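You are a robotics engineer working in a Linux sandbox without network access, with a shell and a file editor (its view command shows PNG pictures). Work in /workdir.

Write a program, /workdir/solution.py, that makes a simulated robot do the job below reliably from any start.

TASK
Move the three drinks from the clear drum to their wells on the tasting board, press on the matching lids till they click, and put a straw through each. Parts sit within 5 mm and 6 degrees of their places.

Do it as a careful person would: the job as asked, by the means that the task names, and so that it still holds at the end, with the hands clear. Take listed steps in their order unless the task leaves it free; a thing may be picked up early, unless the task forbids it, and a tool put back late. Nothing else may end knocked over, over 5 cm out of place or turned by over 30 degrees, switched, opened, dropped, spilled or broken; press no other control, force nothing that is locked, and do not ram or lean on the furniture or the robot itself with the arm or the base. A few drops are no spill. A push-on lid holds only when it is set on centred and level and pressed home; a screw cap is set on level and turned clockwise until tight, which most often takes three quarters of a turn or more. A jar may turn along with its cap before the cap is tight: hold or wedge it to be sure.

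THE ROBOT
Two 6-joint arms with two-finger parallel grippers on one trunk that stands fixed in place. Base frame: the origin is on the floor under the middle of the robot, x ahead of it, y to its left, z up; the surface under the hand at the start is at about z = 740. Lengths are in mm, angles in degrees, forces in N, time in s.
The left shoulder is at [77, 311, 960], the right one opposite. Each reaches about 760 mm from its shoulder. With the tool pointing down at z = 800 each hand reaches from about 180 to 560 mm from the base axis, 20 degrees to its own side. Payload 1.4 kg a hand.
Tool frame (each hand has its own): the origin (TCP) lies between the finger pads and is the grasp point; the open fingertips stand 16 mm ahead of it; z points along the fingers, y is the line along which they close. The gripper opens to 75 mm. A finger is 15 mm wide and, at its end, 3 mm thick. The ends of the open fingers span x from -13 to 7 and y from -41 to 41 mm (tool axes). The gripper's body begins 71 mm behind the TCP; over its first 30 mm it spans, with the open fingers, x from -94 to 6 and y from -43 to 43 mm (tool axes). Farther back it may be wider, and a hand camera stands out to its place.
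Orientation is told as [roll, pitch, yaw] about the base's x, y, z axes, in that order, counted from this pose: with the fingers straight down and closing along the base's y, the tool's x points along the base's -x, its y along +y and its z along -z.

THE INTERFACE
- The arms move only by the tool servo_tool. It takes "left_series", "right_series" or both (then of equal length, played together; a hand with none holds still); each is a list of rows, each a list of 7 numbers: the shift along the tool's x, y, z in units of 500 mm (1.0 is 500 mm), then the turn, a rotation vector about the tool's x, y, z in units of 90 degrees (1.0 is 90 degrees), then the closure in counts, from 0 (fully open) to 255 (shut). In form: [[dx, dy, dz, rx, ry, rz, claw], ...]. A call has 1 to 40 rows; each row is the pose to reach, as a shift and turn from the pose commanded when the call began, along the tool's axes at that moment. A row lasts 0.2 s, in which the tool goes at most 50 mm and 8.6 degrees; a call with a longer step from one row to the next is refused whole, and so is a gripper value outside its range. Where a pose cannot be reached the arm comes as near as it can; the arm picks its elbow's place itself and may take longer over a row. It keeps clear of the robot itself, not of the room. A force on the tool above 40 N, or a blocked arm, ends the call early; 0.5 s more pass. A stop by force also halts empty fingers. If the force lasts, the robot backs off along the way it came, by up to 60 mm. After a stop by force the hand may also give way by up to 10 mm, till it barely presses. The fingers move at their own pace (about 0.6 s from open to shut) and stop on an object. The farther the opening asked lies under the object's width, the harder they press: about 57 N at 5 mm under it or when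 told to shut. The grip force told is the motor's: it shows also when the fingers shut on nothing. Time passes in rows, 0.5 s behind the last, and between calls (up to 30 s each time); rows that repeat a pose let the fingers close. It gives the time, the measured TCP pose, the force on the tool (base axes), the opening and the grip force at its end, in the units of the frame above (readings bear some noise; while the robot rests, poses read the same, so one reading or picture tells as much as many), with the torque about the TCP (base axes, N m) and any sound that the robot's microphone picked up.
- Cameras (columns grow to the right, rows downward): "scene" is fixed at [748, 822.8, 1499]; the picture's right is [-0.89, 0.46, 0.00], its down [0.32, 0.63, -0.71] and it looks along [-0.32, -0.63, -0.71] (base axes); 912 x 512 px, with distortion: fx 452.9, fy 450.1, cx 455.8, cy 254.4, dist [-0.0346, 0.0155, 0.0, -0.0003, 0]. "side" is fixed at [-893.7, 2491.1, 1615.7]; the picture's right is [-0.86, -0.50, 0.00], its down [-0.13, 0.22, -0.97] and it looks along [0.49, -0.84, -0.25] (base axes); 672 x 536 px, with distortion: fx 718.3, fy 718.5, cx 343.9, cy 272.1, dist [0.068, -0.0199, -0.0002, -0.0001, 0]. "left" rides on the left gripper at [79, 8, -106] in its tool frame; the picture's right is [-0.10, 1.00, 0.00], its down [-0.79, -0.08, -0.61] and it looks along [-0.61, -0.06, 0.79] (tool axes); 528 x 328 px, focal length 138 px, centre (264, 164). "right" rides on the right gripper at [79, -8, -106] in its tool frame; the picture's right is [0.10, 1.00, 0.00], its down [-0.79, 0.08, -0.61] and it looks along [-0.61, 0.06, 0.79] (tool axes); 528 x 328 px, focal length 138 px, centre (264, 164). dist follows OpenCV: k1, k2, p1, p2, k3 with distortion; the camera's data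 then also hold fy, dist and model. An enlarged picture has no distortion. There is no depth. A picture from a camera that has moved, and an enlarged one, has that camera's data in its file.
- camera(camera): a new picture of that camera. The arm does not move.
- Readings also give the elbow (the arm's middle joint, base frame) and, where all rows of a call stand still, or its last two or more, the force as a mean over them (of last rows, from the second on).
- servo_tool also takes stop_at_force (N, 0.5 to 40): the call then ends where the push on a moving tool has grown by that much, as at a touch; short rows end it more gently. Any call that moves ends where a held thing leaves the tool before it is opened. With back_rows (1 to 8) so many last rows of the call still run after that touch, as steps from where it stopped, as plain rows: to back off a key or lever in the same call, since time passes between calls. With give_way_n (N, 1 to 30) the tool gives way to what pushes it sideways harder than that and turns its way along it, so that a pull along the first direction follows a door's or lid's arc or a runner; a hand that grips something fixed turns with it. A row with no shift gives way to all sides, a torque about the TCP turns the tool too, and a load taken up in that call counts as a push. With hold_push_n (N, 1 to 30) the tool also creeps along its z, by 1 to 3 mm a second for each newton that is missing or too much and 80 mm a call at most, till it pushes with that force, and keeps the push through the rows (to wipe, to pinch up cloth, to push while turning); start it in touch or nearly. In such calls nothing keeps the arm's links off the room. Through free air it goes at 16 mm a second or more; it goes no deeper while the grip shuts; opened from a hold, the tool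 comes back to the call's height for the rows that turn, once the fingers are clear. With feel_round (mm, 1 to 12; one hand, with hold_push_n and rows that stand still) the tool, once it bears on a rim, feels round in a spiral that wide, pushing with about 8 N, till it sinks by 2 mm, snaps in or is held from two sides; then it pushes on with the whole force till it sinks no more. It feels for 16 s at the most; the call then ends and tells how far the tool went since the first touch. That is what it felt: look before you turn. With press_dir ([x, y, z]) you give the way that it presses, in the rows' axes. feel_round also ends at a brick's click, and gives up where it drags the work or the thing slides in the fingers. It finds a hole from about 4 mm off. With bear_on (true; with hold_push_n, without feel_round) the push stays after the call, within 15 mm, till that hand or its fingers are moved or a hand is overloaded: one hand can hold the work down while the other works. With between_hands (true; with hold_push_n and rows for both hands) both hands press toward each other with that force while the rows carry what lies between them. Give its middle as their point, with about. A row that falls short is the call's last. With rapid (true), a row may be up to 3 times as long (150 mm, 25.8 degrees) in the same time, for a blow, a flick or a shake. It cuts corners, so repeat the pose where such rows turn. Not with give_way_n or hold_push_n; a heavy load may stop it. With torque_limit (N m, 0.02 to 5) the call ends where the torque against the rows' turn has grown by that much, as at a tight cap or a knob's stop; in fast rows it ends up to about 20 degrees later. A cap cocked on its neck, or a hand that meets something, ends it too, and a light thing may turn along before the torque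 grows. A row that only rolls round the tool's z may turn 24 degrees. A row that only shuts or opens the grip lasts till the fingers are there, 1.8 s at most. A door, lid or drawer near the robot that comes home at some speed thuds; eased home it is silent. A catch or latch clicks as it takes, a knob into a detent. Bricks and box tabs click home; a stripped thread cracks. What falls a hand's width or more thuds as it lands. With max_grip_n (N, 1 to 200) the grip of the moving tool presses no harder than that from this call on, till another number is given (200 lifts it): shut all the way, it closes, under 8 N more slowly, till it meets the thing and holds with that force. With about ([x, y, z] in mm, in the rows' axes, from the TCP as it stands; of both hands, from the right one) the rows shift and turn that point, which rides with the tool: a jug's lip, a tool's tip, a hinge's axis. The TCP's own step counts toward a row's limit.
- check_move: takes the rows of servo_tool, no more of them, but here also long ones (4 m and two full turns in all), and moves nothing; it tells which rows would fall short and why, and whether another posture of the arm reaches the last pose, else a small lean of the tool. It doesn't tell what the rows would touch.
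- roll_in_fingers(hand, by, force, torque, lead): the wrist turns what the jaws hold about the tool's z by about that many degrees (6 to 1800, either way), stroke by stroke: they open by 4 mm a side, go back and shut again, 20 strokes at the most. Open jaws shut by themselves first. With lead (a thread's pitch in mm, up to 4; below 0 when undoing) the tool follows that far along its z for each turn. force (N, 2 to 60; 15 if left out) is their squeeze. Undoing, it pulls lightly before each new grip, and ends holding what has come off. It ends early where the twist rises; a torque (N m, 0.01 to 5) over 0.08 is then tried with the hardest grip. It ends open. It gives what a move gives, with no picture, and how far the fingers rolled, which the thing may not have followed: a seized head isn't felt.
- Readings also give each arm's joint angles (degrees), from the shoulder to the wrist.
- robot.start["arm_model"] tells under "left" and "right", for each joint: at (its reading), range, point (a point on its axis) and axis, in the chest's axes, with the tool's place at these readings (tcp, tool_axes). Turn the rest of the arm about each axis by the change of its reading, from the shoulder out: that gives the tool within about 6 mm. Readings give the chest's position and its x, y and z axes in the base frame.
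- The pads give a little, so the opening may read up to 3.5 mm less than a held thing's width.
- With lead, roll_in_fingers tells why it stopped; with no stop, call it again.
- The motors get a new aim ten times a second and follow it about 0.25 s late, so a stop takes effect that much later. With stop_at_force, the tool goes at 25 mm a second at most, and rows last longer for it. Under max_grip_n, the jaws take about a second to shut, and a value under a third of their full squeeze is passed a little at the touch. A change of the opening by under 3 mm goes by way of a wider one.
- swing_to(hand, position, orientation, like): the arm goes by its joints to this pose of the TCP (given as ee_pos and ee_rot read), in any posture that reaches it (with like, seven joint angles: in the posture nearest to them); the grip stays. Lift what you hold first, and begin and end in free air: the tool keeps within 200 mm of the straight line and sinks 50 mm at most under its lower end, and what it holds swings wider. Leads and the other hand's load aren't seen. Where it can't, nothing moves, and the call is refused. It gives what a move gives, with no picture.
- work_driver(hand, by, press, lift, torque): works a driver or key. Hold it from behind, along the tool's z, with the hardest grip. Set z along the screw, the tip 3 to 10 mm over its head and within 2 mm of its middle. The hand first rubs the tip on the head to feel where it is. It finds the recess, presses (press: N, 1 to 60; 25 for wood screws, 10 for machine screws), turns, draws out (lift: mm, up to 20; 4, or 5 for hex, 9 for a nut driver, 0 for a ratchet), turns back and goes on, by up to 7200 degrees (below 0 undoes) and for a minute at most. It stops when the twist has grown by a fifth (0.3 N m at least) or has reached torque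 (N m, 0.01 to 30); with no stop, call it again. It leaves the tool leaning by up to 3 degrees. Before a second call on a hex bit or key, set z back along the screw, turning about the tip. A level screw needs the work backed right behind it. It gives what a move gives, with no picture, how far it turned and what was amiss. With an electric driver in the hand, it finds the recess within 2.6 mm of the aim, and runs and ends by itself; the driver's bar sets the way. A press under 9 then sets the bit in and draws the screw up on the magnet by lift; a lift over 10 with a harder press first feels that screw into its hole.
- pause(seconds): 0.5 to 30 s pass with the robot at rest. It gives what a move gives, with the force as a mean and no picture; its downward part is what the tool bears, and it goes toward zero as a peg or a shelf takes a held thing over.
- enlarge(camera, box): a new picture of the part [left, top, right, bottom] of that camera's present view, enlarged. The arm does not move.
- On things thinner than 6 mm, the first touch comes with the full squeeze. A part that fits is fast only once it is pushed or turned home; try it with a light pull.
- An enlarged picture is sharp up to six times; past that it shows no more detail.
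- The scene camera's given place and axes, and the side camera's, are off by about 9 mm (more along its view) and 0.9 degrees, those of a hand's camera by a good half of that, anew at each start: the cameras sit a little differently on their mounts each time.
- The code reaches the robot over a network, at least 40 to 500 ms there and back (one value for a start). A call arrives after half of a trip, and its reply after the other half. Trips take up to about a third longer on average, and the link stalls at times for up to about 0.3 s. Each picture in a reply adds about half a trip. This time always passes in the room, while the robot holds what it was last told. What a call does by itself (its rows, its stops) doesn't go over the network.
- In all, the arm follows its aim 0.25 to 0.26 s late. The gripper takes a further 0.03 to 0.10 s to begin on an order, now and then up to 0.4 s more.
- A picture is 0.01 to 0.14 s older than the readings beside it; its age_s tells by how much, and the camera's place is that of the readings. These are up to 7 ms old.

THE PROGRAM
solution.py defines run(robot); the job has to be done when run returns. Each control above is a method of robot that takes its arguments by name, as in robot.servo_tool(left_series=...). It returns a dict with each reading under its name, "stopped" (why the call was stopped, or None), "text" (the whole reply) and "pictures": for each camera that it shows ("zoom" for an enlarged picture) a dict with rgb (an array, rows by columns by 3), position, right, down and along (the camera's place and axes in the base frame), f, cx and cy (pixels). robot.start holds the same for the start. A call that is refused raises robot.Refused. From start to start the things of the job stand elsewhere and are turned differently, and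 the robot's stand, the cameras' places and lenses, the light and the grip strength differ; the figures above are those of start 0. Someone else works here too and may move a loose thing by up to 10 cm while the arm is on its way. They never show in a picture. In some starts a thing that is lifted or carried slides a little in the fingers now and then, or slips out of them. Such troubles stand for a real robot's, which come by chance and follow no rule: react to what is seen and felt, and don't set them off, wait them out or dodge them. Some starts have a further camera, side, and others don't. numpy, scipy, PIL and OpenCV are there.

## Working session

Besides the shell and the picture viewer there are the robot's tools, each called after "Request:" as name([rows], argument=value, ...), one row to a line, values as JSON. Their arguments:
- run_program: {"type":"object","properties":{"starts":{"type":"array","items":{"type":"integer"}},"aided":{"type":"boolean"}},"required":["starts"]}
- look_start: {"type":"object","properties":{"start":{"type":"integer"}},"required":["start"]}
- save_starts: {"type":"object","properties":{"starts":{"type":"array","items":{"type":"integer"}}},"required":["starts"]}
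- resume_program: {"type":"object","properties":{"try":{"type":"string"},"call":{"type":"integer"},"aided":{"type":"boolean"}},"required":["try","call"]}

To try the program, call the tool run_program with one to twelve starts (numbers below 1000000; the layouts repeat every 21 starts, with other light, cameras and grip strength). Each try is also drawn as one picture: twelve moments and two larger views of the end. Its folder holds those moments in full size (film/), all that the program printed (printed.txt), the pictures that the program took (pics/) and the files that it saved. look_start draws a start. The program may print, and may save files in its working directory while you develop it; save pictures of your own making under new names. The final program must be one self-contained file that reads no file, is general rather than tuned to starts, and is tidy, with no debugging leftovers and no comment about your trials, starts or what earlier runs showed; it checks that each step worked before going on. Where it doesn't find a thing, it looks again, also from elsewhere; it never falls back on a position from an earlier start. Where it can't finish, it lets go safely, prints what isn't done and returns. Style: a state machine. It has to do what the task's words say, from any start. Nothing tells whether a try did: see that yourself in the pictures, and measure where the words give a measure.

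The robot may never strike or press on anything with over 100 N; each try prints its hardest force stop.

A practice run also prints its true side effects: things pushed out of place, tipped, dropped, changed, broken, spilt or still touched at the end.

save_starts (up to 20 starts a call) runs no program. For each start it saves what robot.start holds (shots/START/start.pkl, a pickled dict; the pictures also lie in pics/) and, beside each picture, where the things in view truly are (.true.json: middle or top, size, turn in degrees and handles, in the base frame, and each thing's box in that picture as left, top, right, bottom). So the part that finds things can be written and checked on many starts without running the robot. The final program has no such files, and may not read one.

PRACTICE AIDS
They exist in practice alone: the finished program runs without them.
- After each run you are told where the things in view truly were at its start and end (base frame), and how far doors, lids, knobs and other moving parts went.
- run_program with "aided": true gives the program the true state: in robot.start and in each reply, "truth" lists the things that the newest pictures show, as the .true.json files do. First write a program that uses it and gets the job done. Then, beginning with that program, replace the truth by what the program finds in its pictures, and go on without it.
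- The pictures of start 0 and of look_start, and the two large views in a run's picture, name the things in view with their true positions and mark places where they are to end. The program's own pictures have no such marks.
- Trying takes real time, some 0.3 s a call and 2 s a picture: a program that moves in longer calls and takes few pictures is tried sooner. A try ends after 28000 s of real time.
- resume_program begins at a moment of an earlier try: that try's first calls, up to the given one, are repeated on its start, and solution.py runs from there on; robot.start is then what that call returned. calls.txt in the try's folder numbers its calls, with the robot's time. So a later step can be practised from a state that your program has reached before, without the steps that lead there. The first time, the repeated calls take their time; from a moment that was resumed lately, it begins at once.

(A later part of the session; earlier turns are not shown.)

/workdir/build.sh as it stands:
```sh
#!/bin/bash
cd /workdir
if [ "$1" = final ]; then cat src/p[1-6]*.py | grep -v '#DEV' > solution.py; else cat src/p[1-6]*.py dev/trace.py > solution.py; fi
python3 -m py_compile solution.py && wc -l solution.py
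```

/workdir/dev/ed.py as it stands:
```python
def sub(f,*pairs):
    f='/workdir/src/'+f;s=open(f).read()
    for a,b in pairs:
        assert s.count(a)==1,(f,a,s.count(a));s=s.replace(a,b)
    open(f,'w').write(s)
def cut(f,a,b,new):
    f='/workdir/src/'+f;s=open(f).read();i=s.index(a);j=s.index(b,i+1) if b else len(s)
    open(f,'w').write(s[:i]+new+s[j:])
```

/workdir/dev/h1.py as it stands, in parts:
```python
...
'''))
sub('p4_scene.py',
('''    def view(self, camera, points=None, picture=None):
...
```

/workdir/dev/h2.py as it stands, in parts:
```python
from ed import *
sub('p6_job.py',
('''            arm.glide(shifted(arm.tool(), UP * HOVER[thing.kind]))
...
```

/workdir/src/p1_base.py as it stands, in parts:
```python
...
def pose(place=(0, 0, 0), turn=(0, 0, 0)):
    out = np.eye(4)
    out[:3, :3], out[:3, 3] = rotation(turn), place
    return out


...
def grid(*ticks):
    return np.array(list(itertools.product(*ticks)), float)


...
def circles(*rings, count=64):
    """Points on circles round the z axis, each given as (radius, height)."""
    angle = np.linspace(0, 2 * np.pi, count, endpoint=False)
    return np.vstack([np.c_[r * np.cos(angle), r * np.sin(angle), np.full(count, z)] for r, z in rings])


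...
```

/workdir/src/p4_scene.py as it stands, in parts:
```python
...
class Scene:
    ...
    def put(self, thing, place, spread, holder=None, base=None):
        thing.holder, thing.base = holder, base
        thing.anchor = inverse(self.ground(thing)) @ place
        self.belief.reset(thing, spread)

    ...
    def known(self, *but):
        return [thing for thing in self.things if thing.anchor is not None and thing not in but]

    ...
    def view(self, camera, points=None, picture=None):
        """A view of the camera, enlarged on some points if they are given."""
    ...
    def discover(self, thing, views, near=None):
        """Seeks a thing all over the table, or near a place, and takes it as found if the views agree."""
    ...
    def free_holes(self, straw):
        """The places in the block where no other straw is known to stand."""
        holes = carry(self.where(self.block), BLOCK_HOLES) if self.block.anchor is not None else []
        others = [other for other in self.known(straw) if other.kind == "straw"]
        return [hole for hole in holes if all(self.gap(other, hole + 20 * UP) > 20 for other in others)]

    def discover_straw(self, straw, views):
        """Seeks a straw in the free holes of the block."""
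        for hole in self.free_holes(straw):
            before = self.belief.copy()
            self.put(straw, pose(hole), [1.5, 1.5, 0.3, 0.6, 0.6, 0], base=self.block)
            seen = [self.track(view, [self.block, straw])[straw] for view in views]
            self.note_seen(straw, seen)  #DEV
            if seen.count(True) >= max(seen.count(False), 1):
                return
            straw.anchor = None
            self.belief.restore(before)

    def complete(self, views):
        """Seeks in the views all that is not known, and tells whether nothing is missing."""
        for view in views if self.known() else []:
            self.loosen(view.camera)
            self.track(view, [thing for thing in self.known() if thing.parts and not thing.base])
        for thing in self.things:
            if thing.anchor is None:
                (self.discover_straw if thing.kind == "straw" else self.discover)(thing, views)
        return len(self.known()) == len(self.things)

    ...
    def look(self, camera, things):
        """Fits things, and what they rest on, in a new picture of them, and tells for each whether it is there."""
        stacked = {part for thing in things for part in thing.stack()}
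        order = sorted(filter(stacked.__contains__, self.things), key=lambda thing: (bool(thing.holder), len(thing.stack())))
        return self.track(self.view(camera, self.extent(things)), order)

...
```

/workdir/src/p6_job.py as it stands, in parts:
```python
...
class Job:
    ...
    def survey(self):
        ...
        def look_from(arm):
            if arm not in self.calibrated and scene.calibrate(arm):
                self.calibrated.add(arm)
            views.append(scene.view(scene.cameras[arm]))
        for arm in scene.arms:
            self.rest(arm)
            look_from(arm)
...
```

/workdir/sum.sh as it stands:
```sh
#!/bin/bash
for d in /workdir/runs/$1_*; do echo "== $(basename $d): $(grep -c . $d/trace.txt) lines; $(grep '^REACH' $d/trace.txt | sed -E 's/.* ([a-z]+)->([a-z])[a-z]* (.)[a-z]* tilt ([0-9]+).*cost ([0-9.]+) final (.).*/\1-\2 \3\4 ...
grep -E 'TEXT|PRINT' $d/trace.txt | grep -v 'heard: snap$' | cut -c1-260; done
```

```bash
cd /workdir && ./sum.sh 028; for s in 66 123456; do sed -n '1,/^CHOOSE/p' runs/028_start$s/trace.txt | cut -c1-200 | grep -v travel | head -90; done
```

```text
== 028_start123456: 648 lines; cr l24 0.2|co l24 0.8|cg l24 1.3|lo l24 1.3|lg r24 1.2|lr r24 5.7*|lr l24 1.3|sr l48 1.2|so r48 1.4|sg r36 0.6|
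PRINT Done: three drinks in their wells, with lids and straws.
== 028_start66: 702 lines; cg r30 0.4|co r36 0.6|cr l72 5.4*|cr r18 0.5|lg r30 2.6|lo r42 2.8|lr r48 3.9|sg r42 1.0|so r30 0.3|
PRINT Not done: the cola drink's straw.
SURVEY call 0 t 0 
   peak board [ 582. -268.  740.] 42 3.5
     seen [True, True, True, None, True, True, True]
   peak block [ 350. -392.  740.] -135.0 4.9
     seen [True, True, True, True, True, True, None]
   peak green lid [ 226. -492.  740.] 0 4.3
     seen [True, True, True, None, True, None, None]
   peak red lid [ 270. -376.  740.] 0 4.7
     seen [True, True, True, True, True, None, None]
   peak orange lid [ 378. -280.  740.] 0 4.3
     seen [True, True, True, True, True, True, None]
   peak leaflet [ 762. -268.  740.] -51 5.6
   peak drum [730.  40. 740.] 0 3.2
   peak lime cup [482. -40. 740.] 0 2.2
     seen [True, True, None, True, None, True, True]
   peak cola cup [758. 100. 740.] 0 1.6
     seen [True, None, None, None, None, None, None]
   peak orange cup [530.  40. 740.] 0 1.7
     seen [True, True, True, True, True, True, True]
  14 look scene: block True 0.67 0.93 0 n84  | straw None err[-3.8  3.7  0. ] tilt 0.0/0 
  14 look left: block True 0.67 0.97 0 n88  | straw None err[-3.8  3.6  0. ] tilt 0.0/0 
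  14 look right: block True 0.74 0.95 0 n79  | straw None err[-3.9  3.7  0. ] tilt 0.0/0 
  14 look left: block True 0.68 0.98 0 n53  | straw None err[-3.9  3.7  0. ] tilt 0.0/0 
  14 look right: block True 0.66 0.98 0 n81  | straw None err[-3.9  3.8  0. ] tilt 0.0/0 
  14 look left: block True 0.66 0.98 0 n44  | straw None err[-3.8  3.6  0. ] tilt 0.0/0 
  14 look right: block None  | straw None err[-3.8  3.6  0. ] tilt 0.0/0 
     seen [None, None, None, None, None, None, None]
  14 look scene: block True 0.67 0.89 0 n88  | straw None err[-4.6  3.9  0. ] tilt 0.0/0 
  14 look left: block True 0.67 0.94 0 n88  | straw None err[-4.7  3.8  0. ] tilt 0.0/0 
  14 look right: block True 0.74 0.99 0 n78  | straw None err[-4.7  3.9  0. ] tilt 0.0/0 
  14 look left: block True 0.67 1.00 1 n54  | straw None err[-4.7  3.9  0. ] tilt 0.0/0 
  14 look right: block True 0.66 0.97 0 n80  | straw None err[-4.7  4.   0. ] tilt 0.0/0 
  14 look left: block True 0.64 0.96 0 n45  | straw None err[-4.6  3.7  0.1] tilt 0.0/0 
  14 look right: block None  | straw None err[-4.6  3.7  0.1] tilt 0.0/0 
     seen [None, None, None, None, None, None, None]
  14 look scene: block True 0.66 0.89 0 n88  | straw None err[-4.4  4.1  0.1] tilt 0.0/0 
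  14 look left: block True 0.67 0.94 0 n87  | straw None err[-4.5  4.   0.1] tilt 0.0/0 
  14 look right: block True 0.74 0.96 0 n78  | straw None err[-4.5  4.1  0.1] tilt 0.0/0 
  14 look left: block True 0.65 0.96 1 n56  | straw None err[-4.5  4.1  0.1] tilt 0.0/0 
  14 look right: block True 0.67 0.97 0 n78  | straw None err[-4.5  4.2  0.1] tilt 0.0/0 
  14 look left: block True 0.64 0.89 0 n47  | straw None err[-4.3  3.9  0.1] tilt 0.0/0 
  14 look right: block None  | straw None err[-4.3  3.9  0.1] tilt 0.0/0 
     seen [None, None, None, None, None, None, None]
  14 look scene: block True 0.67 0.93 0 n84  | straw None err[-3.8  3.7  0. ] tilt 0.0/0 
  14 look left: block True 0.67 0.97 0 n88  | straw None err[-3.8  3.6  0. ] tilt 0.0/0 
  14 look right: block True 0.74 0.95 0 n79  | straw None err[-3.9  3.7  0. ] tilt 0.0/0 
  14 look left: block True 0.68 0.98 0 n53  | straw None err[-3.9  3.7  0. ] tilt 0.0/0 
  14 look right: block True 0.66 0.98 0 n81  | straw None err[-3.9  3.8  0. ] tilt 0.0/0 
  14 look left: block True 0.66 0.98 0 n44  | straw None err[-3.8  3.6  0. ] tilt 0.0/0 
  14 look right: block None  | straw None err[-3.8  3.6  0. ] tilt 0.0/0 
     seen [None, None, None, None, None, None, None]
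  14 look scene: block True 0.67 0.89 0 n88  | straw None err[-4.6  3.9  0. ] tilt 0.0/0 
  14 look left: block True 0.67 0.94 0 n88  | straw None err[-4.7  3.8  0. ] tilt 0.0/0 
  14 look right: block True 0.74 0.99 0 n78  | straw None err[-4.7  3.9  0. ] tilt 0.0/0 
  14 look left: block True 0.67 1.00 1 n54  | straw None err[-4.7  3.9  0. ] tilt 0.0/0 
  14 look right: block True 0.66 0.97 0 n80  | straw None err[-4.7  4.   0. ] tilt 0.0/0 
  14 look left: block True 0.64 0.96 0 n45  | straw None err[-4.6  3.7  0.1] tilt 0.0/0 
  14 look right: block None  | straw None err[-4.6  3.7  0.1] tilt 0.0/0 
     seen [None, None, None, None, None, None, None]
  14 look scene: block True 0.66 0.89 0 n88  | straw None err[-4.4  4.1  0.1] tilt 0.0/0 
  14 look left: block True 0.67 0.94 0 n87  | straw None err[-4.5  4.   0.1] tilt 0.0/0 
  14 look right: block True 0.74 0.96 0 n78  | straw None err[-4.5  4.1  0.1] tilt 0.0/0 
  14 look left: block True 0.65 0.96 1 n56  | straw None err[-4.5  4.1  0.1] tilt 0.0/0 
  14 look right: block True 0.67 0.97 0 n78  | straw None err[-4.5  4.2  0.1] tilt 0.0/0 
  14 look left: block True 0.64 0.89 0 n47  | straw None err[-4.3  3.9  0.1] tilt 0.0/0 
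  14 look right: block None  | straw None err[-4.3  3.9  0.1] tilt 0.0/0 
     seen [None, None, None, None, None, None, None]
  14 look scene: block True 0.67 0.93 0 n84  | straw None err[-3.8  3.7  0. ] tilt 0.0/0 
  14 look left: block True 0.67 0.97 0 n88  | straw None err[-3.8  3.6  0. ] tilt 0.0/0 
  14 look right: block True 0.74 0.95 0 n79  | straw None err[-3.9  3.7  0. ] tilt 0.0/0 
  14 look left: block True 0.68 0.98 0 n53  | straw None err[-3.9  3.7  0. ] tilt 0.0/0 
  14 look right: block True 0.66 0.98 0 n81  | straw None err[-3.9  3.8  0. ] tilt 0.0/0 
  14 look left: block True 0.66 0.98 0 n44  | straw None err[-3.8  3.6  0. ] tilt 0.0/0 
  14 look right: block None  | straw None err[-3.8  3.6  0. ] tilt 0.0/0 
     seen [None, None, None, None, None, None, None]
  14 look scene: block True 0.67 0.89 0 n88  | straw None err[-4.6  3.9  0. ] tilt 0.0/0 
  14 look left: block True 0.67 0.94 0 n88  | straw None err[-4.7  3.8  0. ] tilt 0.0/0 
  14 look right: block True 0.74 0.99 0 n78  | straw None err[-4.7  3.9  0. ] tilt 0.0/0 
  14 look left: block True 0.67 1.00 1 n54  | straw None err[-4.7  3.9  0. ] tilt 0.0/0 
  14 look right: block True 0.66 0.97 0 n80  | straw None err[-4.7  4.   0. ] tilt 0.0/0 
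  14 look left: block True 0.64 0.96 0 n45  | straw None err[-4.6  3.7  0.1] tilt 0.0/0 
  14 look right: block None  | straw None err[-4.6  3.7  0.1] tilt 0.0/0 
     seen [None, None, None, None, None, None, None]
  14 look scene: block True 0.66 0.89 0 n88  | straw None err[-4.4  4.1  0.1] tilt 0.0/0 
  14 look left: block True 0.67 0.94 0 n87  | straw None err[-4.5  4.   0.1] tilt 0.0/0 
  14 look right: block True 0.74 0.96 0 n78  | straw None err[-4.5  4.1  0.1] tilt 0.0/0 
  14 look left: block True 0.65 0.96 1 n56  | straw None err[-4.5  4.1  0.1] tilt 0.0/0 
  14 look right: block True 0.67 0.97 0 n78  | straw None err[-4.5  4.2  0.1] tilt 0.0/0 
  14 look left: block True 0.64 0.89 0 n47  | straw None err[-4.3  3.9  0.1] tilt 0.0/0 
  14 look right: block None  | straw None err[-4.3  3.9  0.1] tilt 0.0/0 
SURVEY call 0 t 0 
   peak board [518.  60. 740.] 240 4.0
     seen [True, True, True, True, None, True, True]
   peak block [ 474. -180.  740.] -90.0 6.6
     seen [True, True, True, True, True, True, True]
   peak green lid [ 366. -144.  740.] 0 5.8
     seen [True, True, True, True, True, True, None]
   peak red lid [ 558. -228.  740.] 0 5.1
     seen [True, True, True, None, None, True, True]
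   peak orange lid [306. -24. 740.] 0 4.4
     seen [True, True, True, True, True, None, None]
   peak leaflet [682. 172. 740.] 0 5.7
   peak drum [446. 392. 740.] 0 4.4
   peak lime cup [566. 268. 740.] 0 2.1
     seen [True, None, True, False, None, True, True]
   peak cola cup [354. 220. 740.] 0 3.5
     seen [True, True, True, True, True, None, True]
   peak orange cup [454. 392. 740.] 0 2.8
     seen [True, True, True, True, True, True, True]
  15 look scene: block True 0.69 0.86 0 n85  | straw None err[-6.2 -0.2  0. ] tilt 0.0/0 
  15 look left: block True 0.76 0.91 0 n79  | straw None err[-6.2 -0.2  0. ] tilt 0.0/0 
  15 look right: block True 0.80 0.94 0 n78  | straw None err[-6.2 -0.1  0. ] tilt 0.0/0 
  15 look left: block True 0.75 0.94 0 n87  | straw None err[-6.2 -0.3  0. ] tilt 0.0/0 
  15 look right: block True 0.76 0.89 0 n88  | straw None err[-6.1 -0.3  0. ] tilt 0.0/0 
  15 look left: block True 0.75 0.94 2 n87  | straw None err[-6.1 -0.4  0. ] tilt 0.0/0 
  15 look right: block True 0.71 0.97 1 n70  | straw None err[-6.1 -0.5  0. ] tilt 0.0/0 
     seen [None, None, None, None, None, None, None]
  15 look scene: block True 0.70 0.87 0 n85  | straw None err[-6.7 -0.2  0. ] tilt 0.0/0 
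  15 look left: block True 0.76 0.92 0 n78  | straw None err[-6.7 -0.2  0. ] tilt 0.0/0 
  15 look right: block True 0.80 0.93 0 n76  | straw None err[-6.6 -0.2  0. ] tilt 0.0/0 
  15 look left: block True 0.75 0.97 0 n87  | straw None err[-6.6 -0.2  0. ] tilt 0.0/0 
  15 look right: block True 0.74 0.90 0 n88  | straw None err[-6.5 -0.3  0. ] tilt 0.0/0 
  15 look left: block True 0.77 0.97 2 n86  | straw None err[-6.4 -0.4  0. ] tilt 0.0/0 
  15 look right: block True 0.72 0.96 1 n73  | straw None err[-6.5 -0.5  0. ] tilt 0.0/0 
     seen [None, None, None, None, None, None, None]
  15 look scene: block True 0.69 0.91 0 n85  | straw None err[-7.1 -0.2  0. ] tilt 0.0/0 
  15 look left: block True 0.76 0.91 0 n82  | straw None err[-7.1 -0.2  0. ] tilt 0.0/0 
  15 look right: block True 0.80 0.94 0 n77  | straw None err[-7.  -0.1  0. ] tilt 0.0/0 
  15 look left: block True 0.75 0.97 0 n88  | straw None err[-7.1 -0.2  0. ] tilt 0.0/0 
  15 look right: block True 0.74 0.86 0 n88  | straw None err[-7.  -0.3  0. ] tilt 0.0/0 
  15 look left: block True 0.74 0.95 2 n88  | straw None err[-6.9 -0.4  0. ] tilt 0.0/0 
  15 look right: block True 0.72 0.96 1 n72  | straw None err[-6.9 -0.5  0. ] tilt 0.0/0 
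     seen [None, None, None, None, None, None, None]
  15 look scene: block True 0.69 0.86 0 n85  | straw None err[-6.2 -0.2  0. ] tilt 0.0/0 
  15 look left: block True 0.76 0.91 0 n79  | straw None err[-6.2 -0.2  0. ] tilt 0.0/0 
  15 look right: block True 0.80 0.94 0 n78  | straw None err[-6.2 -0.1  0. ] tilt 0.0/0 
  15 look left: block True 0.75 0.94 0 n87  | straw None err[-6.2 -0.3  0. ] tilt 0.0/0 
  15 look right: block True 0.76 0.89 0 n88  | straw None err[-6.1 -0.3  0. ] tilt 0.0/0 
  15 look left: block True 0.75 0.94 2 n87  | straw None err[-6.1 -0.4  0. ] tilt 0.0/0 
  15 look right: block True 0.71 0.97 1 n70  | straw None err[-6.1 -0.5  0. ] tilt 0.0/0 
     seen [None, None, None, None, None, None, None]
  15 look scene: block True 0.70 0.87 0 n85  | straw None err[-6.7 -0.2  0. ] tilt 0.0/0 
  15 look left: block True 0.76 0.92 0 n78  | straw None err[-6.7 -0.2  0. ] tilt 0.0/0 
  15 look right: block True 0.80 0.93 0 n76  | straw None err[-6.6 -0.2  0. ] tilt 0.0/0 
  15 look left: block True 0.75 0.97 0 n87  | straw None err[-6.6 -0.2  0. ] tilt 0.0/0 
  15 look right: block True 0.74 0.90 0 n88  | straw None err[-6.5 -0.3  0. ] tilt 0.0/0 
  15 look left: block True 0.77 0.97 2 n86  | straw None err[-6.4 -0.4  0. ] tilt 0.0/0 
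  15 look right: block True 0.72 0.96 1 n73  | straw None err[-6.5 -0.5  0. ] tilt 0.0/0 
     seen [None, None, None, None, None, None, None]
  15 look scene: block True 0.69 0.91 0 n85  | straw None err[-7.1 -0.2  0. ] tilt 0.0/0 
  15 look left: block True 0.76 0.91 0 n82  | straw None err[-7.1 -0.2  0. ] tilt 0.0/0 
  15 look right: block True 0.80 0.94 0 n77  | straw None err[-7.  -0.1  0. ] tilt 0.0/0 
  15 look left: block True 0.75 0.97 0 n88  | straw None err[-7.1 -0.2  0. ] tilt 0.0/0 
  15 look right: block True 0.74 0.86 0 n88  | straw None err[-7.  -0.3  0. ] tilt 0.0/0 
  15 look left: block True 0.74 0.95 2 n88  | straw None err[-6.9 -0.4  0. ] tilt 0.0/0 
  15 look right: block True 0.72 0.96 1 n72  | straw None err[-6.9 -0.5  0. ] tilt 0.0/0 
     seen [None, None, None, None, None, None, None]
  15 look scene: block True 0.69 0.86 0 n85  | straw None err[-6.2 -0.2  0. ] tilt 0.0/0 
  15 look left: block True 0.76 0.91 0 n79  | straw None err[-6.2 -0.2  0. ] tilt 0.0/0 
  15 look right: block True 0.80 0.94 0 n78  | straw None err[-6.2 -0.1  0. ] tilt 0.0/0 
  15 look left: block True 0.75 0.94 0 n87  | straw None err[-6.2 -0.3  0. ] tilt 0.0/0 
  15 look right: block True 0.76 0.89 0 n88  | straw None err[-6.1 -0.3  0. ] tilt 0.0/0 
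  15 look left: block True 0.75 0.94 2 n87  | straw None err[-6.1 -0.4  0. ] tilt 0.0/0 
  15 look right: block True 0.71 0.97 1 n70  | straw None err[-6.1 -0.5  0. ] tilt 0.0/0 
     seen [None, None, None, None, None, None, None]
  15 look scene: block True 0.70 0.87 0 n85  | straw None err[-6.7 -0.2  0. ] tilt 0.0/0 
  15 look left: block True 0.76 0.92 0 n78  | straw None err[-6.7 -0.2  0. ] tilt 0.0/0 
  15 look right: block True 0.80 0.93 0 n76  | straw None err[-6.6 -0.2  0. ] tilt 0.0/0 
  15 look left: block True 0.75 0.97 0 n87  | straw None err[-6.6 -0.2  0. ] tilt 0.0/0 
  15 look right: block True 0.74 0.90 0 n88  | straw None err[-6.5 -0.3  0. ] tilt 0.0/0 
  15 look left: block True 0.77 0.97 2 n86  | straw None err[-6.4 -0.4  0. ] tilt 0.0/0 
  15 look right: block True 0.72 0.96 1 n73  | straw None err[-6.5 -0.5  0. ] tilt 0.0/0 
     seen [None, None, None, None, None, None, None]
  15 look scene: block True 0.69 0.91 0 n85  | straw None err[-7.1 -0.2  0. ] tilt 0.0/0 
  15 look left: block True 0.76 0.91 0 n82  | straw None err[-7.1 -0.2  0. ] tilt 0.0/0 
  15 look right: block True 0.80 0.94 0 n77  | straw None err[-7.  -0.1  0. ] tilt 0.0/0 
  15 look left: block True 0.75 0.97 0 n88  | straw None err[-7.1 -0.2  0. ] tilt 0.0/0 
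  15 look right: block True 0.74 0.86 0 n88  | straw None err[-7.  -0.3  0. ] tilt 0.0/0 
  15 look left: block True 0.74 0.95 2 n88  | straw None err[-6.9 -0.4  0. ] tilt 0.0/0 
  15 look right: block True 0.72 0.96 1 n72  | straw None err[-6.9 -0.5  0. ] tilt 0.0/0 
```

```bash
cd /workdir/dev && cat > h3.py <<'EOF'
from ed import *
cut('p4_scene.py','    def discover_straw(','    def complete(','''    def seek_straws(self, camera):
        """Looks closely at the free holes of the block for the straws that are not known."""
        for straw in self.straws:
            for hole in self.free_holes(straw) if straw.anchor is None else []:
                self.put(straw, pose(hole), [1.5, 1.5, 0.3, 0.6, 0.6, 0], base=self.block)
                if self.look(camera, [self.block, straw])[straw]:
                    break
                straw.anchor = None

''')
sub('p4_scene.py',
('''            if thing.anchor is None:
                (self.discover_straw if thing.kind == "straw" else self.discover)(thing, views)
''','''            if thing.anchor is None and thing not in self.straws:
                self.discover(thing, views)
        self.seek_straws(self.overhead)
'''))
sub('p6_job.py',
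('''            views.append(scene.view(scene.cameras[arm]))
''','''            views.append(scene.view(scene.cameras[arm]))
            scene.seek_straws(scene.cameras[arm])
'''))
EOF
python3 h3.py && cd .. && ./build.sh && grep -n '"straw"' src/p1_base.py src/p4_scene.py
```

```text
1646 solution.py
src/p1_base.py:155:    "straw": lambda p: cone_gap(p, (3.5, 3.5), (0, STRAW_LENGTH)),
src/p1_base.py:166:    "straw": [(circles((3.5, 0), (3.5, STRAW_LENGTH), count=16), "black")],
src/p1_base.py:182:    "straw": [(grid([0], [0], (70, 100, 130)), "grey", 1), (circles((14, 110), count=6), "grey", -1)],
src/p1_base.py:189:GRIP_HEIGHT = {"cup": CUP_TOP, "lid": 15.0, "straw": 127.0}
src/p1_base.py:190:GRIP_POINT = {"cup": (-4, 0, -6), "lid": (2, 0, 10), "straw": (-1, 0, 4)}
src/p4_scene.py:52:        self.straws = [Thing("straw", "straw") for _ in BLOCK_HOLES]
src/p4_scene.py:141:        count, scale = {"board": (45, 0.25), "straw": (18, 0.55)}.get(thing.kind, (28, 0.25))
src/p4_scene.py:175:        noise, blur, blur_doubt = np.hypot(0.3, 0.12 * outline.scale), 0.0, 1.0 if thing.kind == "straw" else 0.25
src/p4_scene.py:266:        others = [other for other in self.known(straw) if other.kind == "straw"]
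```

```bash
cd /workdir/dev && python3 - <<'EOF'
from ed import *
sub('p1_base.py',('''    "straw": [(grid([0], [0], (70, 100, 130)), "grey", 1), (circles((14, 110), count=6), "grey", -1)],
''',''))
EOF
cd .. && ./build.sh && python3 -c "
for l in [3,13,18,0,1,2,4,5,6,7,8,9]: print(2100+l,end=', ')"
```

```text
1645 solution.py
2103, 2113, 2118, 2100, 2101, 2102, 2104, 2105, 2106, 2107, 2108, 2109, 
```

Request:
run_program(starts=[2103,2113,2118,2100,2101,2102,2104,2105,2106,2107,2108,2109])

```text
start 2103: the program ran to its end; ended at 743 s after 467 calls; force stops 0; side effects: none; picture: runs/029_start2103/film.png
truly, at the start (base frame, mm): tasting board middle [576.0, -283.0, 755.0], turned 42.0 degrees; cola taster cup middle [761.0, 95.0, 797.0], turned 123.0 degrees; black steel straw middle [385.0, -364.0, 816.0], turned -135.0 degrees; orange taster cup middle [537.0, 37.0, 783.0], turned 12.0 degrees; black steel straw middle [354.0, -396.0, 816.0], turned -135.0 degrees; lime taster cup middle [491.0, -47.0, 783.0], turned 125.0 degrees; black steel straw middle [322.0, -428.0, 816.0], turned -135.0 degrees; red taster lid middle [274.0, -379.0, 750.0], turned -108.0 degrees; orange taster lid middle [382.0, -285.0, 750.0], turned 135.0 degrees; green taster lid middle [229.0, -493.0, 750.0], turned -71.0 degrees
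truly, at the end (base frame, mm): tasting board middle [576.0, -283.0, 755.0], turned 42.0 degrees; cola taster cup middle [505.0, -333.0, 791.0], turned 67.0 degrees; black steel straw middle [506.0, -333.0, 822.0], turned -128.0 degrees; orange taster cup middle [568.0, -276.0, 791.0], turned -17.0 degrees; black steel straw middle [568.0, -276.0, 822.0], turned -108.0 degrees; lime taster cup middle [632.0, -219.0, 791.0], turned 103.0 degrees; black steel straw middle [633.0, -220.0, 822.0], turned -100.0 degrees; red taster lid middle [505.0, -333.0, 839.0], turned -24.0 degrees; orange taster lid middle [568.0, -276.0, 839.0], turned 174.0 degrees; green taster lid middle [632.0, -219.0, 839.0], turned 27.0 degrees
check: the red lid is not where it should be
Done: three drinks in their wells, with lids and straws.

start 2113: the program ran to its end; ended at 643 s after 479 calls; force stops 0; side effects: none; picture: runs/029_start2113/film.png
truly, at the start (base frame, mm): tasting board middle [560.0, 191.0, 755.0], turned -12.0 degrees; cola taster cup middle [369.0, 225.0, 783.0], turned 88.0 degrees; black steel straw middle [530.0, -135.0, 816.0], turned -90.0 degrees; orange taster cup middle [471.0, 469.0, 797.0], turned -90.0 degrees; black steel straw middle [530.0, -180.0, 816.0], turned -90.0 degrees; lime taster cup middle [356.0, 448.0, 783.0], turned -158.0 degrees; black steel straw middle [530.0, -225.0, 816.0], turned -90.0 degrees; red taster lid middle [565.0, -16.0, 750.0], turned -98.0 degrees; orange taster lid middle [450.0, -296.0, 750.0], turned -62.0 degrees; green taster lid middle [454.0, 24.0, 750.0], turned -111.0 degrees
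truly, at the end (base frame, mm): tasting board middle [560.0, 191.0, 755.0], turned -12.0 degrees; cola taster cup middle [479.0, 216.0, 791.0], turned 143.0 degrees; black steel straw middle [646.0, 182.0, 822.0], turned -33.0 degrees; orange taster cup middle [563.0, 200.0, 791.0], turned -150.0 degrees; black steel straw middle [563.0, 200.0, 822.0], turned -55.0 degrees; lime taster cup middle [645.0, 182.0, 791.0], turned -157.0 degrees; black steel straw middle [479.0, 216.0, 822.0], turned -49.0 degrees; red taster lid middle [479.0, 216.0, 839.0], turned -76.0 degrees; orange taster lid middle [563.0, 200.0, 839.0], turned 7.0 degrees; green taster lid middle [645.0, 182.0, 839.0], turned -87.0 degrees
Done: three drinks in their wells, with lids and straws.

start 2118: the program ran to its end; ended at 618 s after 472 calls; force stops 0; side effects: none; picture: runs/029_start2118/film.png
truly, at the start (base frame, mm): tasting board middle [523.0, 62.0, 755.0], turned -118.0 degrees; cola taster cup middle [358.0, 220.0, 783.0], turned -60.0 degrees; black steel straw middle [480.0, -135.0, 816.0], turned -90.0 degrees; orange taster cup middle [455.0, 391.0, 797.0], turned -110.0 degrees; black steel straw middle [480.0, -180.0, 816.0], turned -90.0 degrees; lime taster cup middle [574.0, 273.0, 783.0], turned 99.0 degrees; black steel straw middle [480.0, -225.0, 816.0], turned -90.0 degrees; red taster lid middle [566.0, -229.0, 750.0], turned -10.0 degrees; orange taster lid middle [310.0, -26.0, 750.0], turned -127.0 degrees; green taster lid middle [373.0, -146.0, 750.0], turned 126.0 degrees
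truly, at the end (base frame, mm): tasting board middle [523.0, 62.0, 755.0], turned -118.0 degrees; cola taster cup middle [569.0, 134.0, 791.0], turned -62.0 degrees; black steel straw middle [569.0, 134.0, 822.0], turned -62.0 degrees; orange taster cup middle [530.0, 60.0, 791.0], turned -151.0 degrees; black steel straw middle [491.0, -17.0, 822.0], turned -72.0 degrees; lime taster cup middle [491.0, -17.0, 791.0], turned 78.0 degrees; black steel straw middle [530.0, 60.0, 822.0], turned -62.0 degrees; red taster lid middle [569.0, 134.0, 839.0], turned 39.0 degrees; orange taster lid middle [530.0, 60.0, 839.0], turned -101.0 degrees; green taster lid middle [491.0, -17.0, 839.0], turned 133.0 degrees
Done: three drinks in their wells, with lids and straws.

start 2100: the program ran to its end; ended at 697 s after 496 calls; force stops 0; side effects: none; picture: runs/029_start2100/film.png
truly, at the start (base frame, mm): tasting board middle [508.0, 176.0, 755.0], turned -178.0 degrees; cola taster cup middle [309.0, 227.0, 783.0], turned 50.0 degrees; black steel straw middle [480.0, -85.0, 816.0], turned -90.0 degrees; orange taster cup middle [521.0, 579.0, 783.0], turned -58.0 degrees; black steel straw middle [480.0, -130.0, 816.0], turned -90.0 degrees; lime taster cup middle [435.0, 405.0, 797.0], turned 63.0 degrees; black steel straw middle [480.0, -175.0, 816.0], turned -90.0 degrees; red taster lid middle [470.0, -240.0, 750.0], turned -49.0 degrees; orange taster lid middle [414.0, -45.0, 750.0], turned 154.0 degrees; green taster lid middle [363.0, -150.0, 750.0], turned -88.0 degrees
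truly, at the end (base frame, mm): tasting board middle [508.0, 176.0, 755.0], turned -178.0 degrees; cola taster cup middle [593.0, 171.0, 791.0], turned 66.0 degrees; black steel straw middle [594.0, 170.0, 822.0], turned -61.0 degrees; orange taster cup middle [508.0, 167.0, 791.0], turned -132.0 degrees; black steel straw middle [507.0, 167.0, 822.0], turned -61.0 degrees; lime taster cup middle [423.0, 164.0, 791.0], turned 26.0 degrees; black steel straw middle [424.0, 163.0, 822.0], turned -55.0 degrees; red taster lid middle [593.0, 171.0, 839.0], turned -34.0 degrees; orange taster lid middle [508.0, 167.0, 839.0], turned 170.0 degrees; green taster lid middle [423.0, 164.0, 839.0], turned -52.0 degrees
Done: three drinks in their wells, with lids and straws.

start 2101: the program ran to its end; ended at 684 s after 479 calls; force stops 0; side effects: none; picture: runs/029_start2101/film.png
truly, at the start (base frame, mm): tasting board middle [462.0, 239.0, 755.0], turned -164.0 degrees; cola taster cup middle [514.0, 494.0, 797.0], turned -126.0 degrees; black steel straw middle [480.0, -35.0, 816.0], turned -90.0 degrees; orange taster cup middle [318.0, 388.0, 783.0], turned -30.0 degrees; black steel straw middle [480.0, -80.0, 816.0], turned -90.0 degrees; lime taster cup middle [395.0, 537.0, 797.0], turned 21.0 degrees; black steel straw middle [480.0, -125.0, 816.0], turned -90.0 degrees; red taster lid middle [673.0, -58.0, 750.0], turned -156.0 degrees; orange taster lid middle [399.0, 10.0, 750.0], turned 93.0 degrees; green taster lid middle [376.0, -106.0, 750.0], turned -82.0 degrees; tasting leaflet middle [753.0, 236.0, 873.0], turned -92.0 degrees
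truly, at the end (base frame, mm): tasting board middle [462.0, 239.0, 755.0], turned -164.0 degrees; cola taster cup middle [547.0, 253.0, 791.0], turned -142.0 degrees; black steel straw middle [548.0, 253.0, 822.0], turned -56.0 degrees; orange taster cup middle [465.0, 230.0, 791.0], turned -59.0 degrees; black steel straw middle [466.0, 230.0, 822.0], turned -58.0 degrees; lime taster cup middle [383.0, 207.0, 791.0], turned -29.0 degrees; black steel straw middle [384.0, 207.0, 822.0], turned -61.0 degrees; red taster lid middle [547.0, 253.0, 839.0], turned -108.0 degrees; orange taster lid middle [465.0, 230.0, 839.0], turned 124.0 degrees; green taster lid middle [383.0, 207.0, 839.0], turned -46.0 degrees
Done: three drinks in their wells, with lids and straws.

start 2102: the program ran to its end; ended at 854 s after 538 calls; force stops 0; side effects: none; picture: runs/029_start2102/film.png
truly, at the start (base frame, mm): tasting board middle [542.0, 135.0, 755.0], turned 104.0 degrees; cola taster cup middle [475.0, 428.0, 797.0], turned 50.0 degrees; black steel straw middle [530.0, -85.0, 816.0], turned -90.0 degrees; orange taster cup middle [394.0, 291.0, 783.0], turned -65.0 degrees; black steel straw middle [530.0, -130.0, 816.0], turned -90.0 degrees; lime taster cup middle [345.0, 414.0, 783.0], turned 47.0 degrees; black steel straw middle [530.0, -175.0, 816.0], turned -90.0 degrees; red taster lid middle [419.0, -86.0, 750.0], turned -109.0 degrees; orange taster lid middle [388.0, 57.0, 750.0], turned 138.0 degrees; green taster lid middle [530.0, -258.0, 750.0], turned 140.0 degrees
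truly, at the end (base frame, mm): tasting board middle [542.0, 135.0, 755.0], turned 104.0 degrees; cola taster cup middle [554.0, 51.0, 791.0], turned 6.0 degrees; black steel straw middle [514.0, 216.0, 822.0], turned -59.0 degrees; orange taster cup middle [533.0, 133.0, 791.0], turned -96.0 degrees; black steel straw middle [555.0, 51.0, 822.0], turned -74.0 degrees; lime taster cup middle [513.0, 215.0, 791.0], turned 12.0 degrees; black steel straw middle [534.0, 133.0, 822.0], turned -64.0 degrees; red taster lid middle [554.0, 51.0, 839.0], turned -86.0 degrees; orange taster lid middle [533.0, 133.0, 839.0], turned 156.0 degrees; green taster lid middle [513.0, 215.0, 839.0], turned -155.0 degrees
enter: the orange cup has not found its way in
Done: three drinks in their wells, with lids and straws.

start 2104: the program ran to its end; ended at 571 s after 435 calls; force stops 0; side effects: none; picture: runs/029_start2104/film.png
truly, at the start (base frame, mm): tasting board middle [456.0, 164.0, 755.0], turned -109.0 degrees; cola taster cup middle [428.0, 497.0, 797.0], turned 122.0 degrees; black steel straw middle [530.0, -85.0, 816.0], turned -90.0 degrees; orange taster cup middle [538.0, 431.0, 797.0], turned 57.0 degrees; black steel straw middle [530.0, -130.0, 816.0], turned -90.0 degrees; lime taster cup middle [623.0, 238.0, 783.0], turned -94.0 degrees; black steel straw middle [530.0, -175.0, 816.0], turned -90.0 degrees; red taster lid middle [474.0, -214.0, 750.0], turned -92.0 degrees; orange taster lid middle [381.0, -231.0, 750.0], turned 38.0 degrees; green taster lid middle [435.0, -117.0, 750.0], turned -88.0 degrees
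truly, at the end (base frame, mm): tasting board middle [456.0, 164.0, 755.0], turned -109.0 degrees; cola taster cup middle [492.0, 242.0, 791.0], turned 99.0 degrees; black steel straw middle [492.0, 243.0, 822.0], turned -57.0 degrees; orange taster cup middle [465.0, 161.0, 791.0], turned -17.0 degrees; black steel straw middle [464.0, 161.0, 822.0], turned -66.0 degrees; lime taster cup middle [436.0, 82.0, 791.0], turned -145.0 degrees; black steel straw middle [436.0, 82.0, 822.0], turned -59.0 degrees; red taster lid middle [492.0, 242.0, 839.0], turned -61.0 degrees; orange taster lid middle [465.0, 161.0, 839.0], turned 91.0 degrees; green taster lid middle [436.0, 82.0, 839.0], turned -82.0 degrees
Done: three drinks in their wells, with lids and straws.

start 2105: the program ran to its end; ended at 733 s after 437 calls; force stops 0; side effects: none; picture: runs/029_start2105/film.png
truly, at the start (base frame, mm): tasting board middle [445.0, 139.0, 755.0], turned 162.0 degrees; cola taster cup middle [297.0, 461.0, 783.0], turned -82.0 degrees; black steel straw middle [480.0, -85.0, 816.0], turned -90.0 degrees; orange taster cup middle [387.0, 485.0, 797.0], turned 94.0 degrees; black steel straw middle [480.0, -130.0, 816.0], turned -90.0 degrees; lime taster cup middle [485.0, 406.0, 797.0], turned -30.0 degrees; black steel straw middle [480.0, -175.0, 816.0], turned -90.0 degrees; red taster lid middle [465.0, -364.0, 750.0], turned -22.0 degrees; orange taster lid middle [355.0, -19.0, 750.0], turned -112.0 degrees; green taster lid middle [327.0, -222.0, 750.0], turned 124.0 degrees
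truly, at the end (base frame, mm): tasting board middle [445.0, 139.0, 755.0], turned 162.0 degrees; cola taster cup middle [522.0, 103.0, 791.0], turned -128.0 degrees; black steel straw middle [522.0, 104.0, 822.0], turned -70.0 degrees; orange taster cup middle [442.0, 131.0, 791.0], turned 40.0 degrees; black steel straw middle [443.0, 131.0, 822.0], turned -67.0 degrees; lime taster cup middle [361.0, 157.0, 791.0], turned -41.0 degrees; black steel straw middle [360.0, 157.0, 822.0], turned -49.0 degrees; red taster lid middle [522.0, 103.0, 839.0], turned 28.0 degrees; orange taster lid middle [442.0, 131.0, 839.0], turned -87.0 degrees; green taster lid middle [361.0, 157.0, 839.0], turned 176.0 degrees
Done: three drinks in their wells, with lids and straws.

start 2106: the program ran to its end; ended at 605 s after 492 calls; force stops 0; side effects: none; picture: runs/029_start2106/film.png
truly, at the start (base frame, mm): tasting board middle [500.0, 50.0, 755.0], turned -156.0 degrees; cola taster cup middle [537.0, 374.0, 797.0], turned 143.0 degrees; black steel straw middle [530.0, -135.0, 816.0], turned -90.0 degrees; orange taster cup middle [407.0, 373.0, 797.0], turned 28.0 degrees; black steel straw middle [530.0, -180.0, 816.0], turned -90.0 degrees; lime taster cup middle [349.0, 275.0, 783.0], turned -90.0 degrees; black steel straw middle [530.0, -225.0, 816.0], turned -90.0 degrees; red taster lid middle [595.0, -248.0, 750.0], turned 3.0 degrees; orange taster lid middle [410.0, -141.0, 750.0], turned 155.0 degrees; green taster lid middle [429.0, -250.0, 750.0], turned -179.0 degrees
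truly, at the end (base frame, mm): tasting board middle [500.0, 50.0, 755.0], turned -156.0 degrees; cola taster cup middle [579.0, 76.0, 791.0], turned 111.0 degrees; black steel straw middle [579.0, 76.0, 822.0], turned -83.0 degrees; orange taster cup middle [503.0, 42.0, 791.0], turned -3.0 degrees; black steel straw middle [427.0, 8.0, 822.0], turned -64.0 degrees; lime taster cup middle [426.0, 7.0, 791.0], turned -99.0 degrees; black steel straw middle [503.0, 42.0, 822.0], turned -61.0 degrees; red taster lid middle [579.0, 76.0, 839.0], turned 55.0 degrees; orange taster lid middle [503.0, 42.0, 839.0], turned 176.0 degrees; green taster lid middle [426.0, 7.0, 839.0], turned -145.0 degrees
Done: three drinks in their wells, with lids and straws.

start 2107: the program ran to its end; ended at 554 s after 396 calls; force stops 0; side effects: none; picture: runs/029_start2107/film.png
truly, at the start (base frame, mm): tasting board middle [419.0, 39.0, 755.0], turned -84.0 degrees; cola taster cup middle [386.0, 410.0, 797.0], turned 88.0 degrees; black steel straw middle [430.0, -135.0, 816.0], turned -90.0 degrees; orange taster cup middle [416.0, 542.0, 783.0], turned -112.0 degrees; black steel straw middle [430.0, -180.0, 816.0], turned -90.0 degrees; lime taster cup middle [317.0, 231.0, 783.0], turned 75.0 degrees; black steel straw middle [430.0, -225.0, 816.0], turned -90.0 degrees; red taster lid middle [326.0, -310.0, 750.0], turned 3.0 degrees; orange taster lid middle [272.0, 41.0, 750.0], turned -8.0 degrees; green taster lid middle [528.0, -170.0, 750.0], turned 153.0 degrees
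truly, at the end (base frame, mm): tasting board middle [419.0, 39.0, 755.0], turned -84.0 degrees; cola taster cup middle [420.0, 125.0, 791.0], turned 43.0 degrees; black steel straw middle [420.0, 126.0, 822.0], turned -67.0 degrees; orange taster cup middle [427.0, 39.0, 791.0], turned 110.0 degrees; black steel straw middle [426.0, 39.0, 822.0], turned -65.0 degrees; lime taster cup middle [436.0, -45.0, 791.0], turned 46.0 degrees; black steel straw middle [435.0, -44.0, 822.0], turned -67.0 degrees; red taster lid middle [420.0, 125.0, 839.0], turned 82.0 degrees; orange taster lid middle [427.0, 39.0, 839.0], turned -25.0 degrees; green taster lid middle [436.0, -45.0, 839.0], turned 132.0 degrees
Done: three drinks in their wells, with lids and straws.

start 2108: the program ran to its end; ended at 537 s after 420 calls; force stops 0; side effects: none; picture: runs/029_start2108/film.png
truly, at the start (base frame, mm): tasting board middle [460.0, 142.0, 755.0], turned -16.0 degrees; cola taster cup middle [335.0, 347.0, 783.0], turned 123.0 degrees; black steel straw middle [480.0, -35.0, 816.0], turned -90.0 degrees; orange taster cup middle [473.0, 545.0, 797.0], turned -86.0 degrees; black steel straw middle [480.0, -80.0, 816.0], turned -90.0 degrees; lime taster cup middle [573.0, 319.0, 783.0], turned 4.0 degrees; black steel straw middle [480.0, -125.0, 816.0], turned -90.0 degrees; red taster lid middle [473.0, -325.0, 750.0], turned -112.0 degrees; orange taster lid middle [367.0, -6.0, 750.0], turned -45.0 degrees; green taster lid middle [366.0, -118.0, 750.0], turned -120.0 degrees
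truly, at the end (base frame, mm): tasting board middle [460.0, 142.0, 755.0], turned -16.0 degrees; cola taster cup middle [380.0, 173.0, 791.0], turned 92.0 degrees; black steel straw middle [545.0, 125.0, 822.0], turned -70.0 degrees; orange taster cup middle [462.0, 150.0, 791.0], turned -163.0 degrees; black steel straw middle [463.0, 150.0, 822.0], turned -69.0 degrees; lime taster cup middle [544.0, 126.0, 791.0], turned -18.0 degrees; black steel straw middle [381.0, 172.0, 822.0], turned -67.0 degrees; red taster lid middle [380.0, 173.0, 839.0], turned -38.0 degrees; orange taster lid middle [462.0, 150.0, 839.0], turned -19.0 degrees; green taster lid middle [544.0, 126.0, 839.0], turned -85.0 degrees
Done: three drinks in their wells, with lids and straws.

start 2109: the program ran to its end; ended at 647 s after 408 calls; force stops 0; side effects: none; picture: runs/029_start2109/film.png
truly, at the start (base frame, mm): tasting board middle [442.0, 128.0, 755.0], turned 152.0 degrees; cola taster cup middle [413.0, 301.0, 797.0], turned -9.0 degrees; black steel straw middle [480.0, -135.0, 816.0], turned -90.0 degrees; orange taster cup middle [571.0, 298.0, 783.0], turned 77.0 degrees; black steel straw middle [480.0, -180.0, 816.0], turned -90.0 degrees; lime taster cup middle [312.0, 314.0, 783.0], turned -24.0 degrees; black steel straw middle [480.0, -225.0, 816.0], turned -90.0 degrees; red taster lid middle [408.0, -342.0, 750.0], turned -122.0 degrees; orange taster lid middle [568.0, -228.0, 750.0], turned 48.0 degrees; green taster lid middle [537.0, -45.0, 750.0], turned -50.0 degrees
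truly, at the end (base frame, mm): tasting board middle [442.0, 128.0, 755.0], turned 152.0 degrees; cola taster cup middle [513.0, 81.0, 791.0], turned -9.0 degrees; black steel straw middle [514.0, 81.0, 822.0], turned -69.0 degrees; orange taster cup middle [437.0, 119.0, 791.0], turned 91.0 degrees; black steel straw middle [362.0, 160.0, 822.0], turned -36.0 degrees; lime taster cup middle [362.0, 160.0, 791.0], turned -65.0 degrees; black steel straw middle [437.0, 119.0, 822.0], turned -53.0 degrees; red taster lid middle [513.0, 81.0, 839.0], turned -75.0 degrees; orange taster lid middle [437.0, 119.0, 839.0], turned 75.0 degrees; green taster lid middle [362.0, 160.0, 839.0], turned -9.0 degrees
Done: three drinks in their wells, with lids and straws.
```

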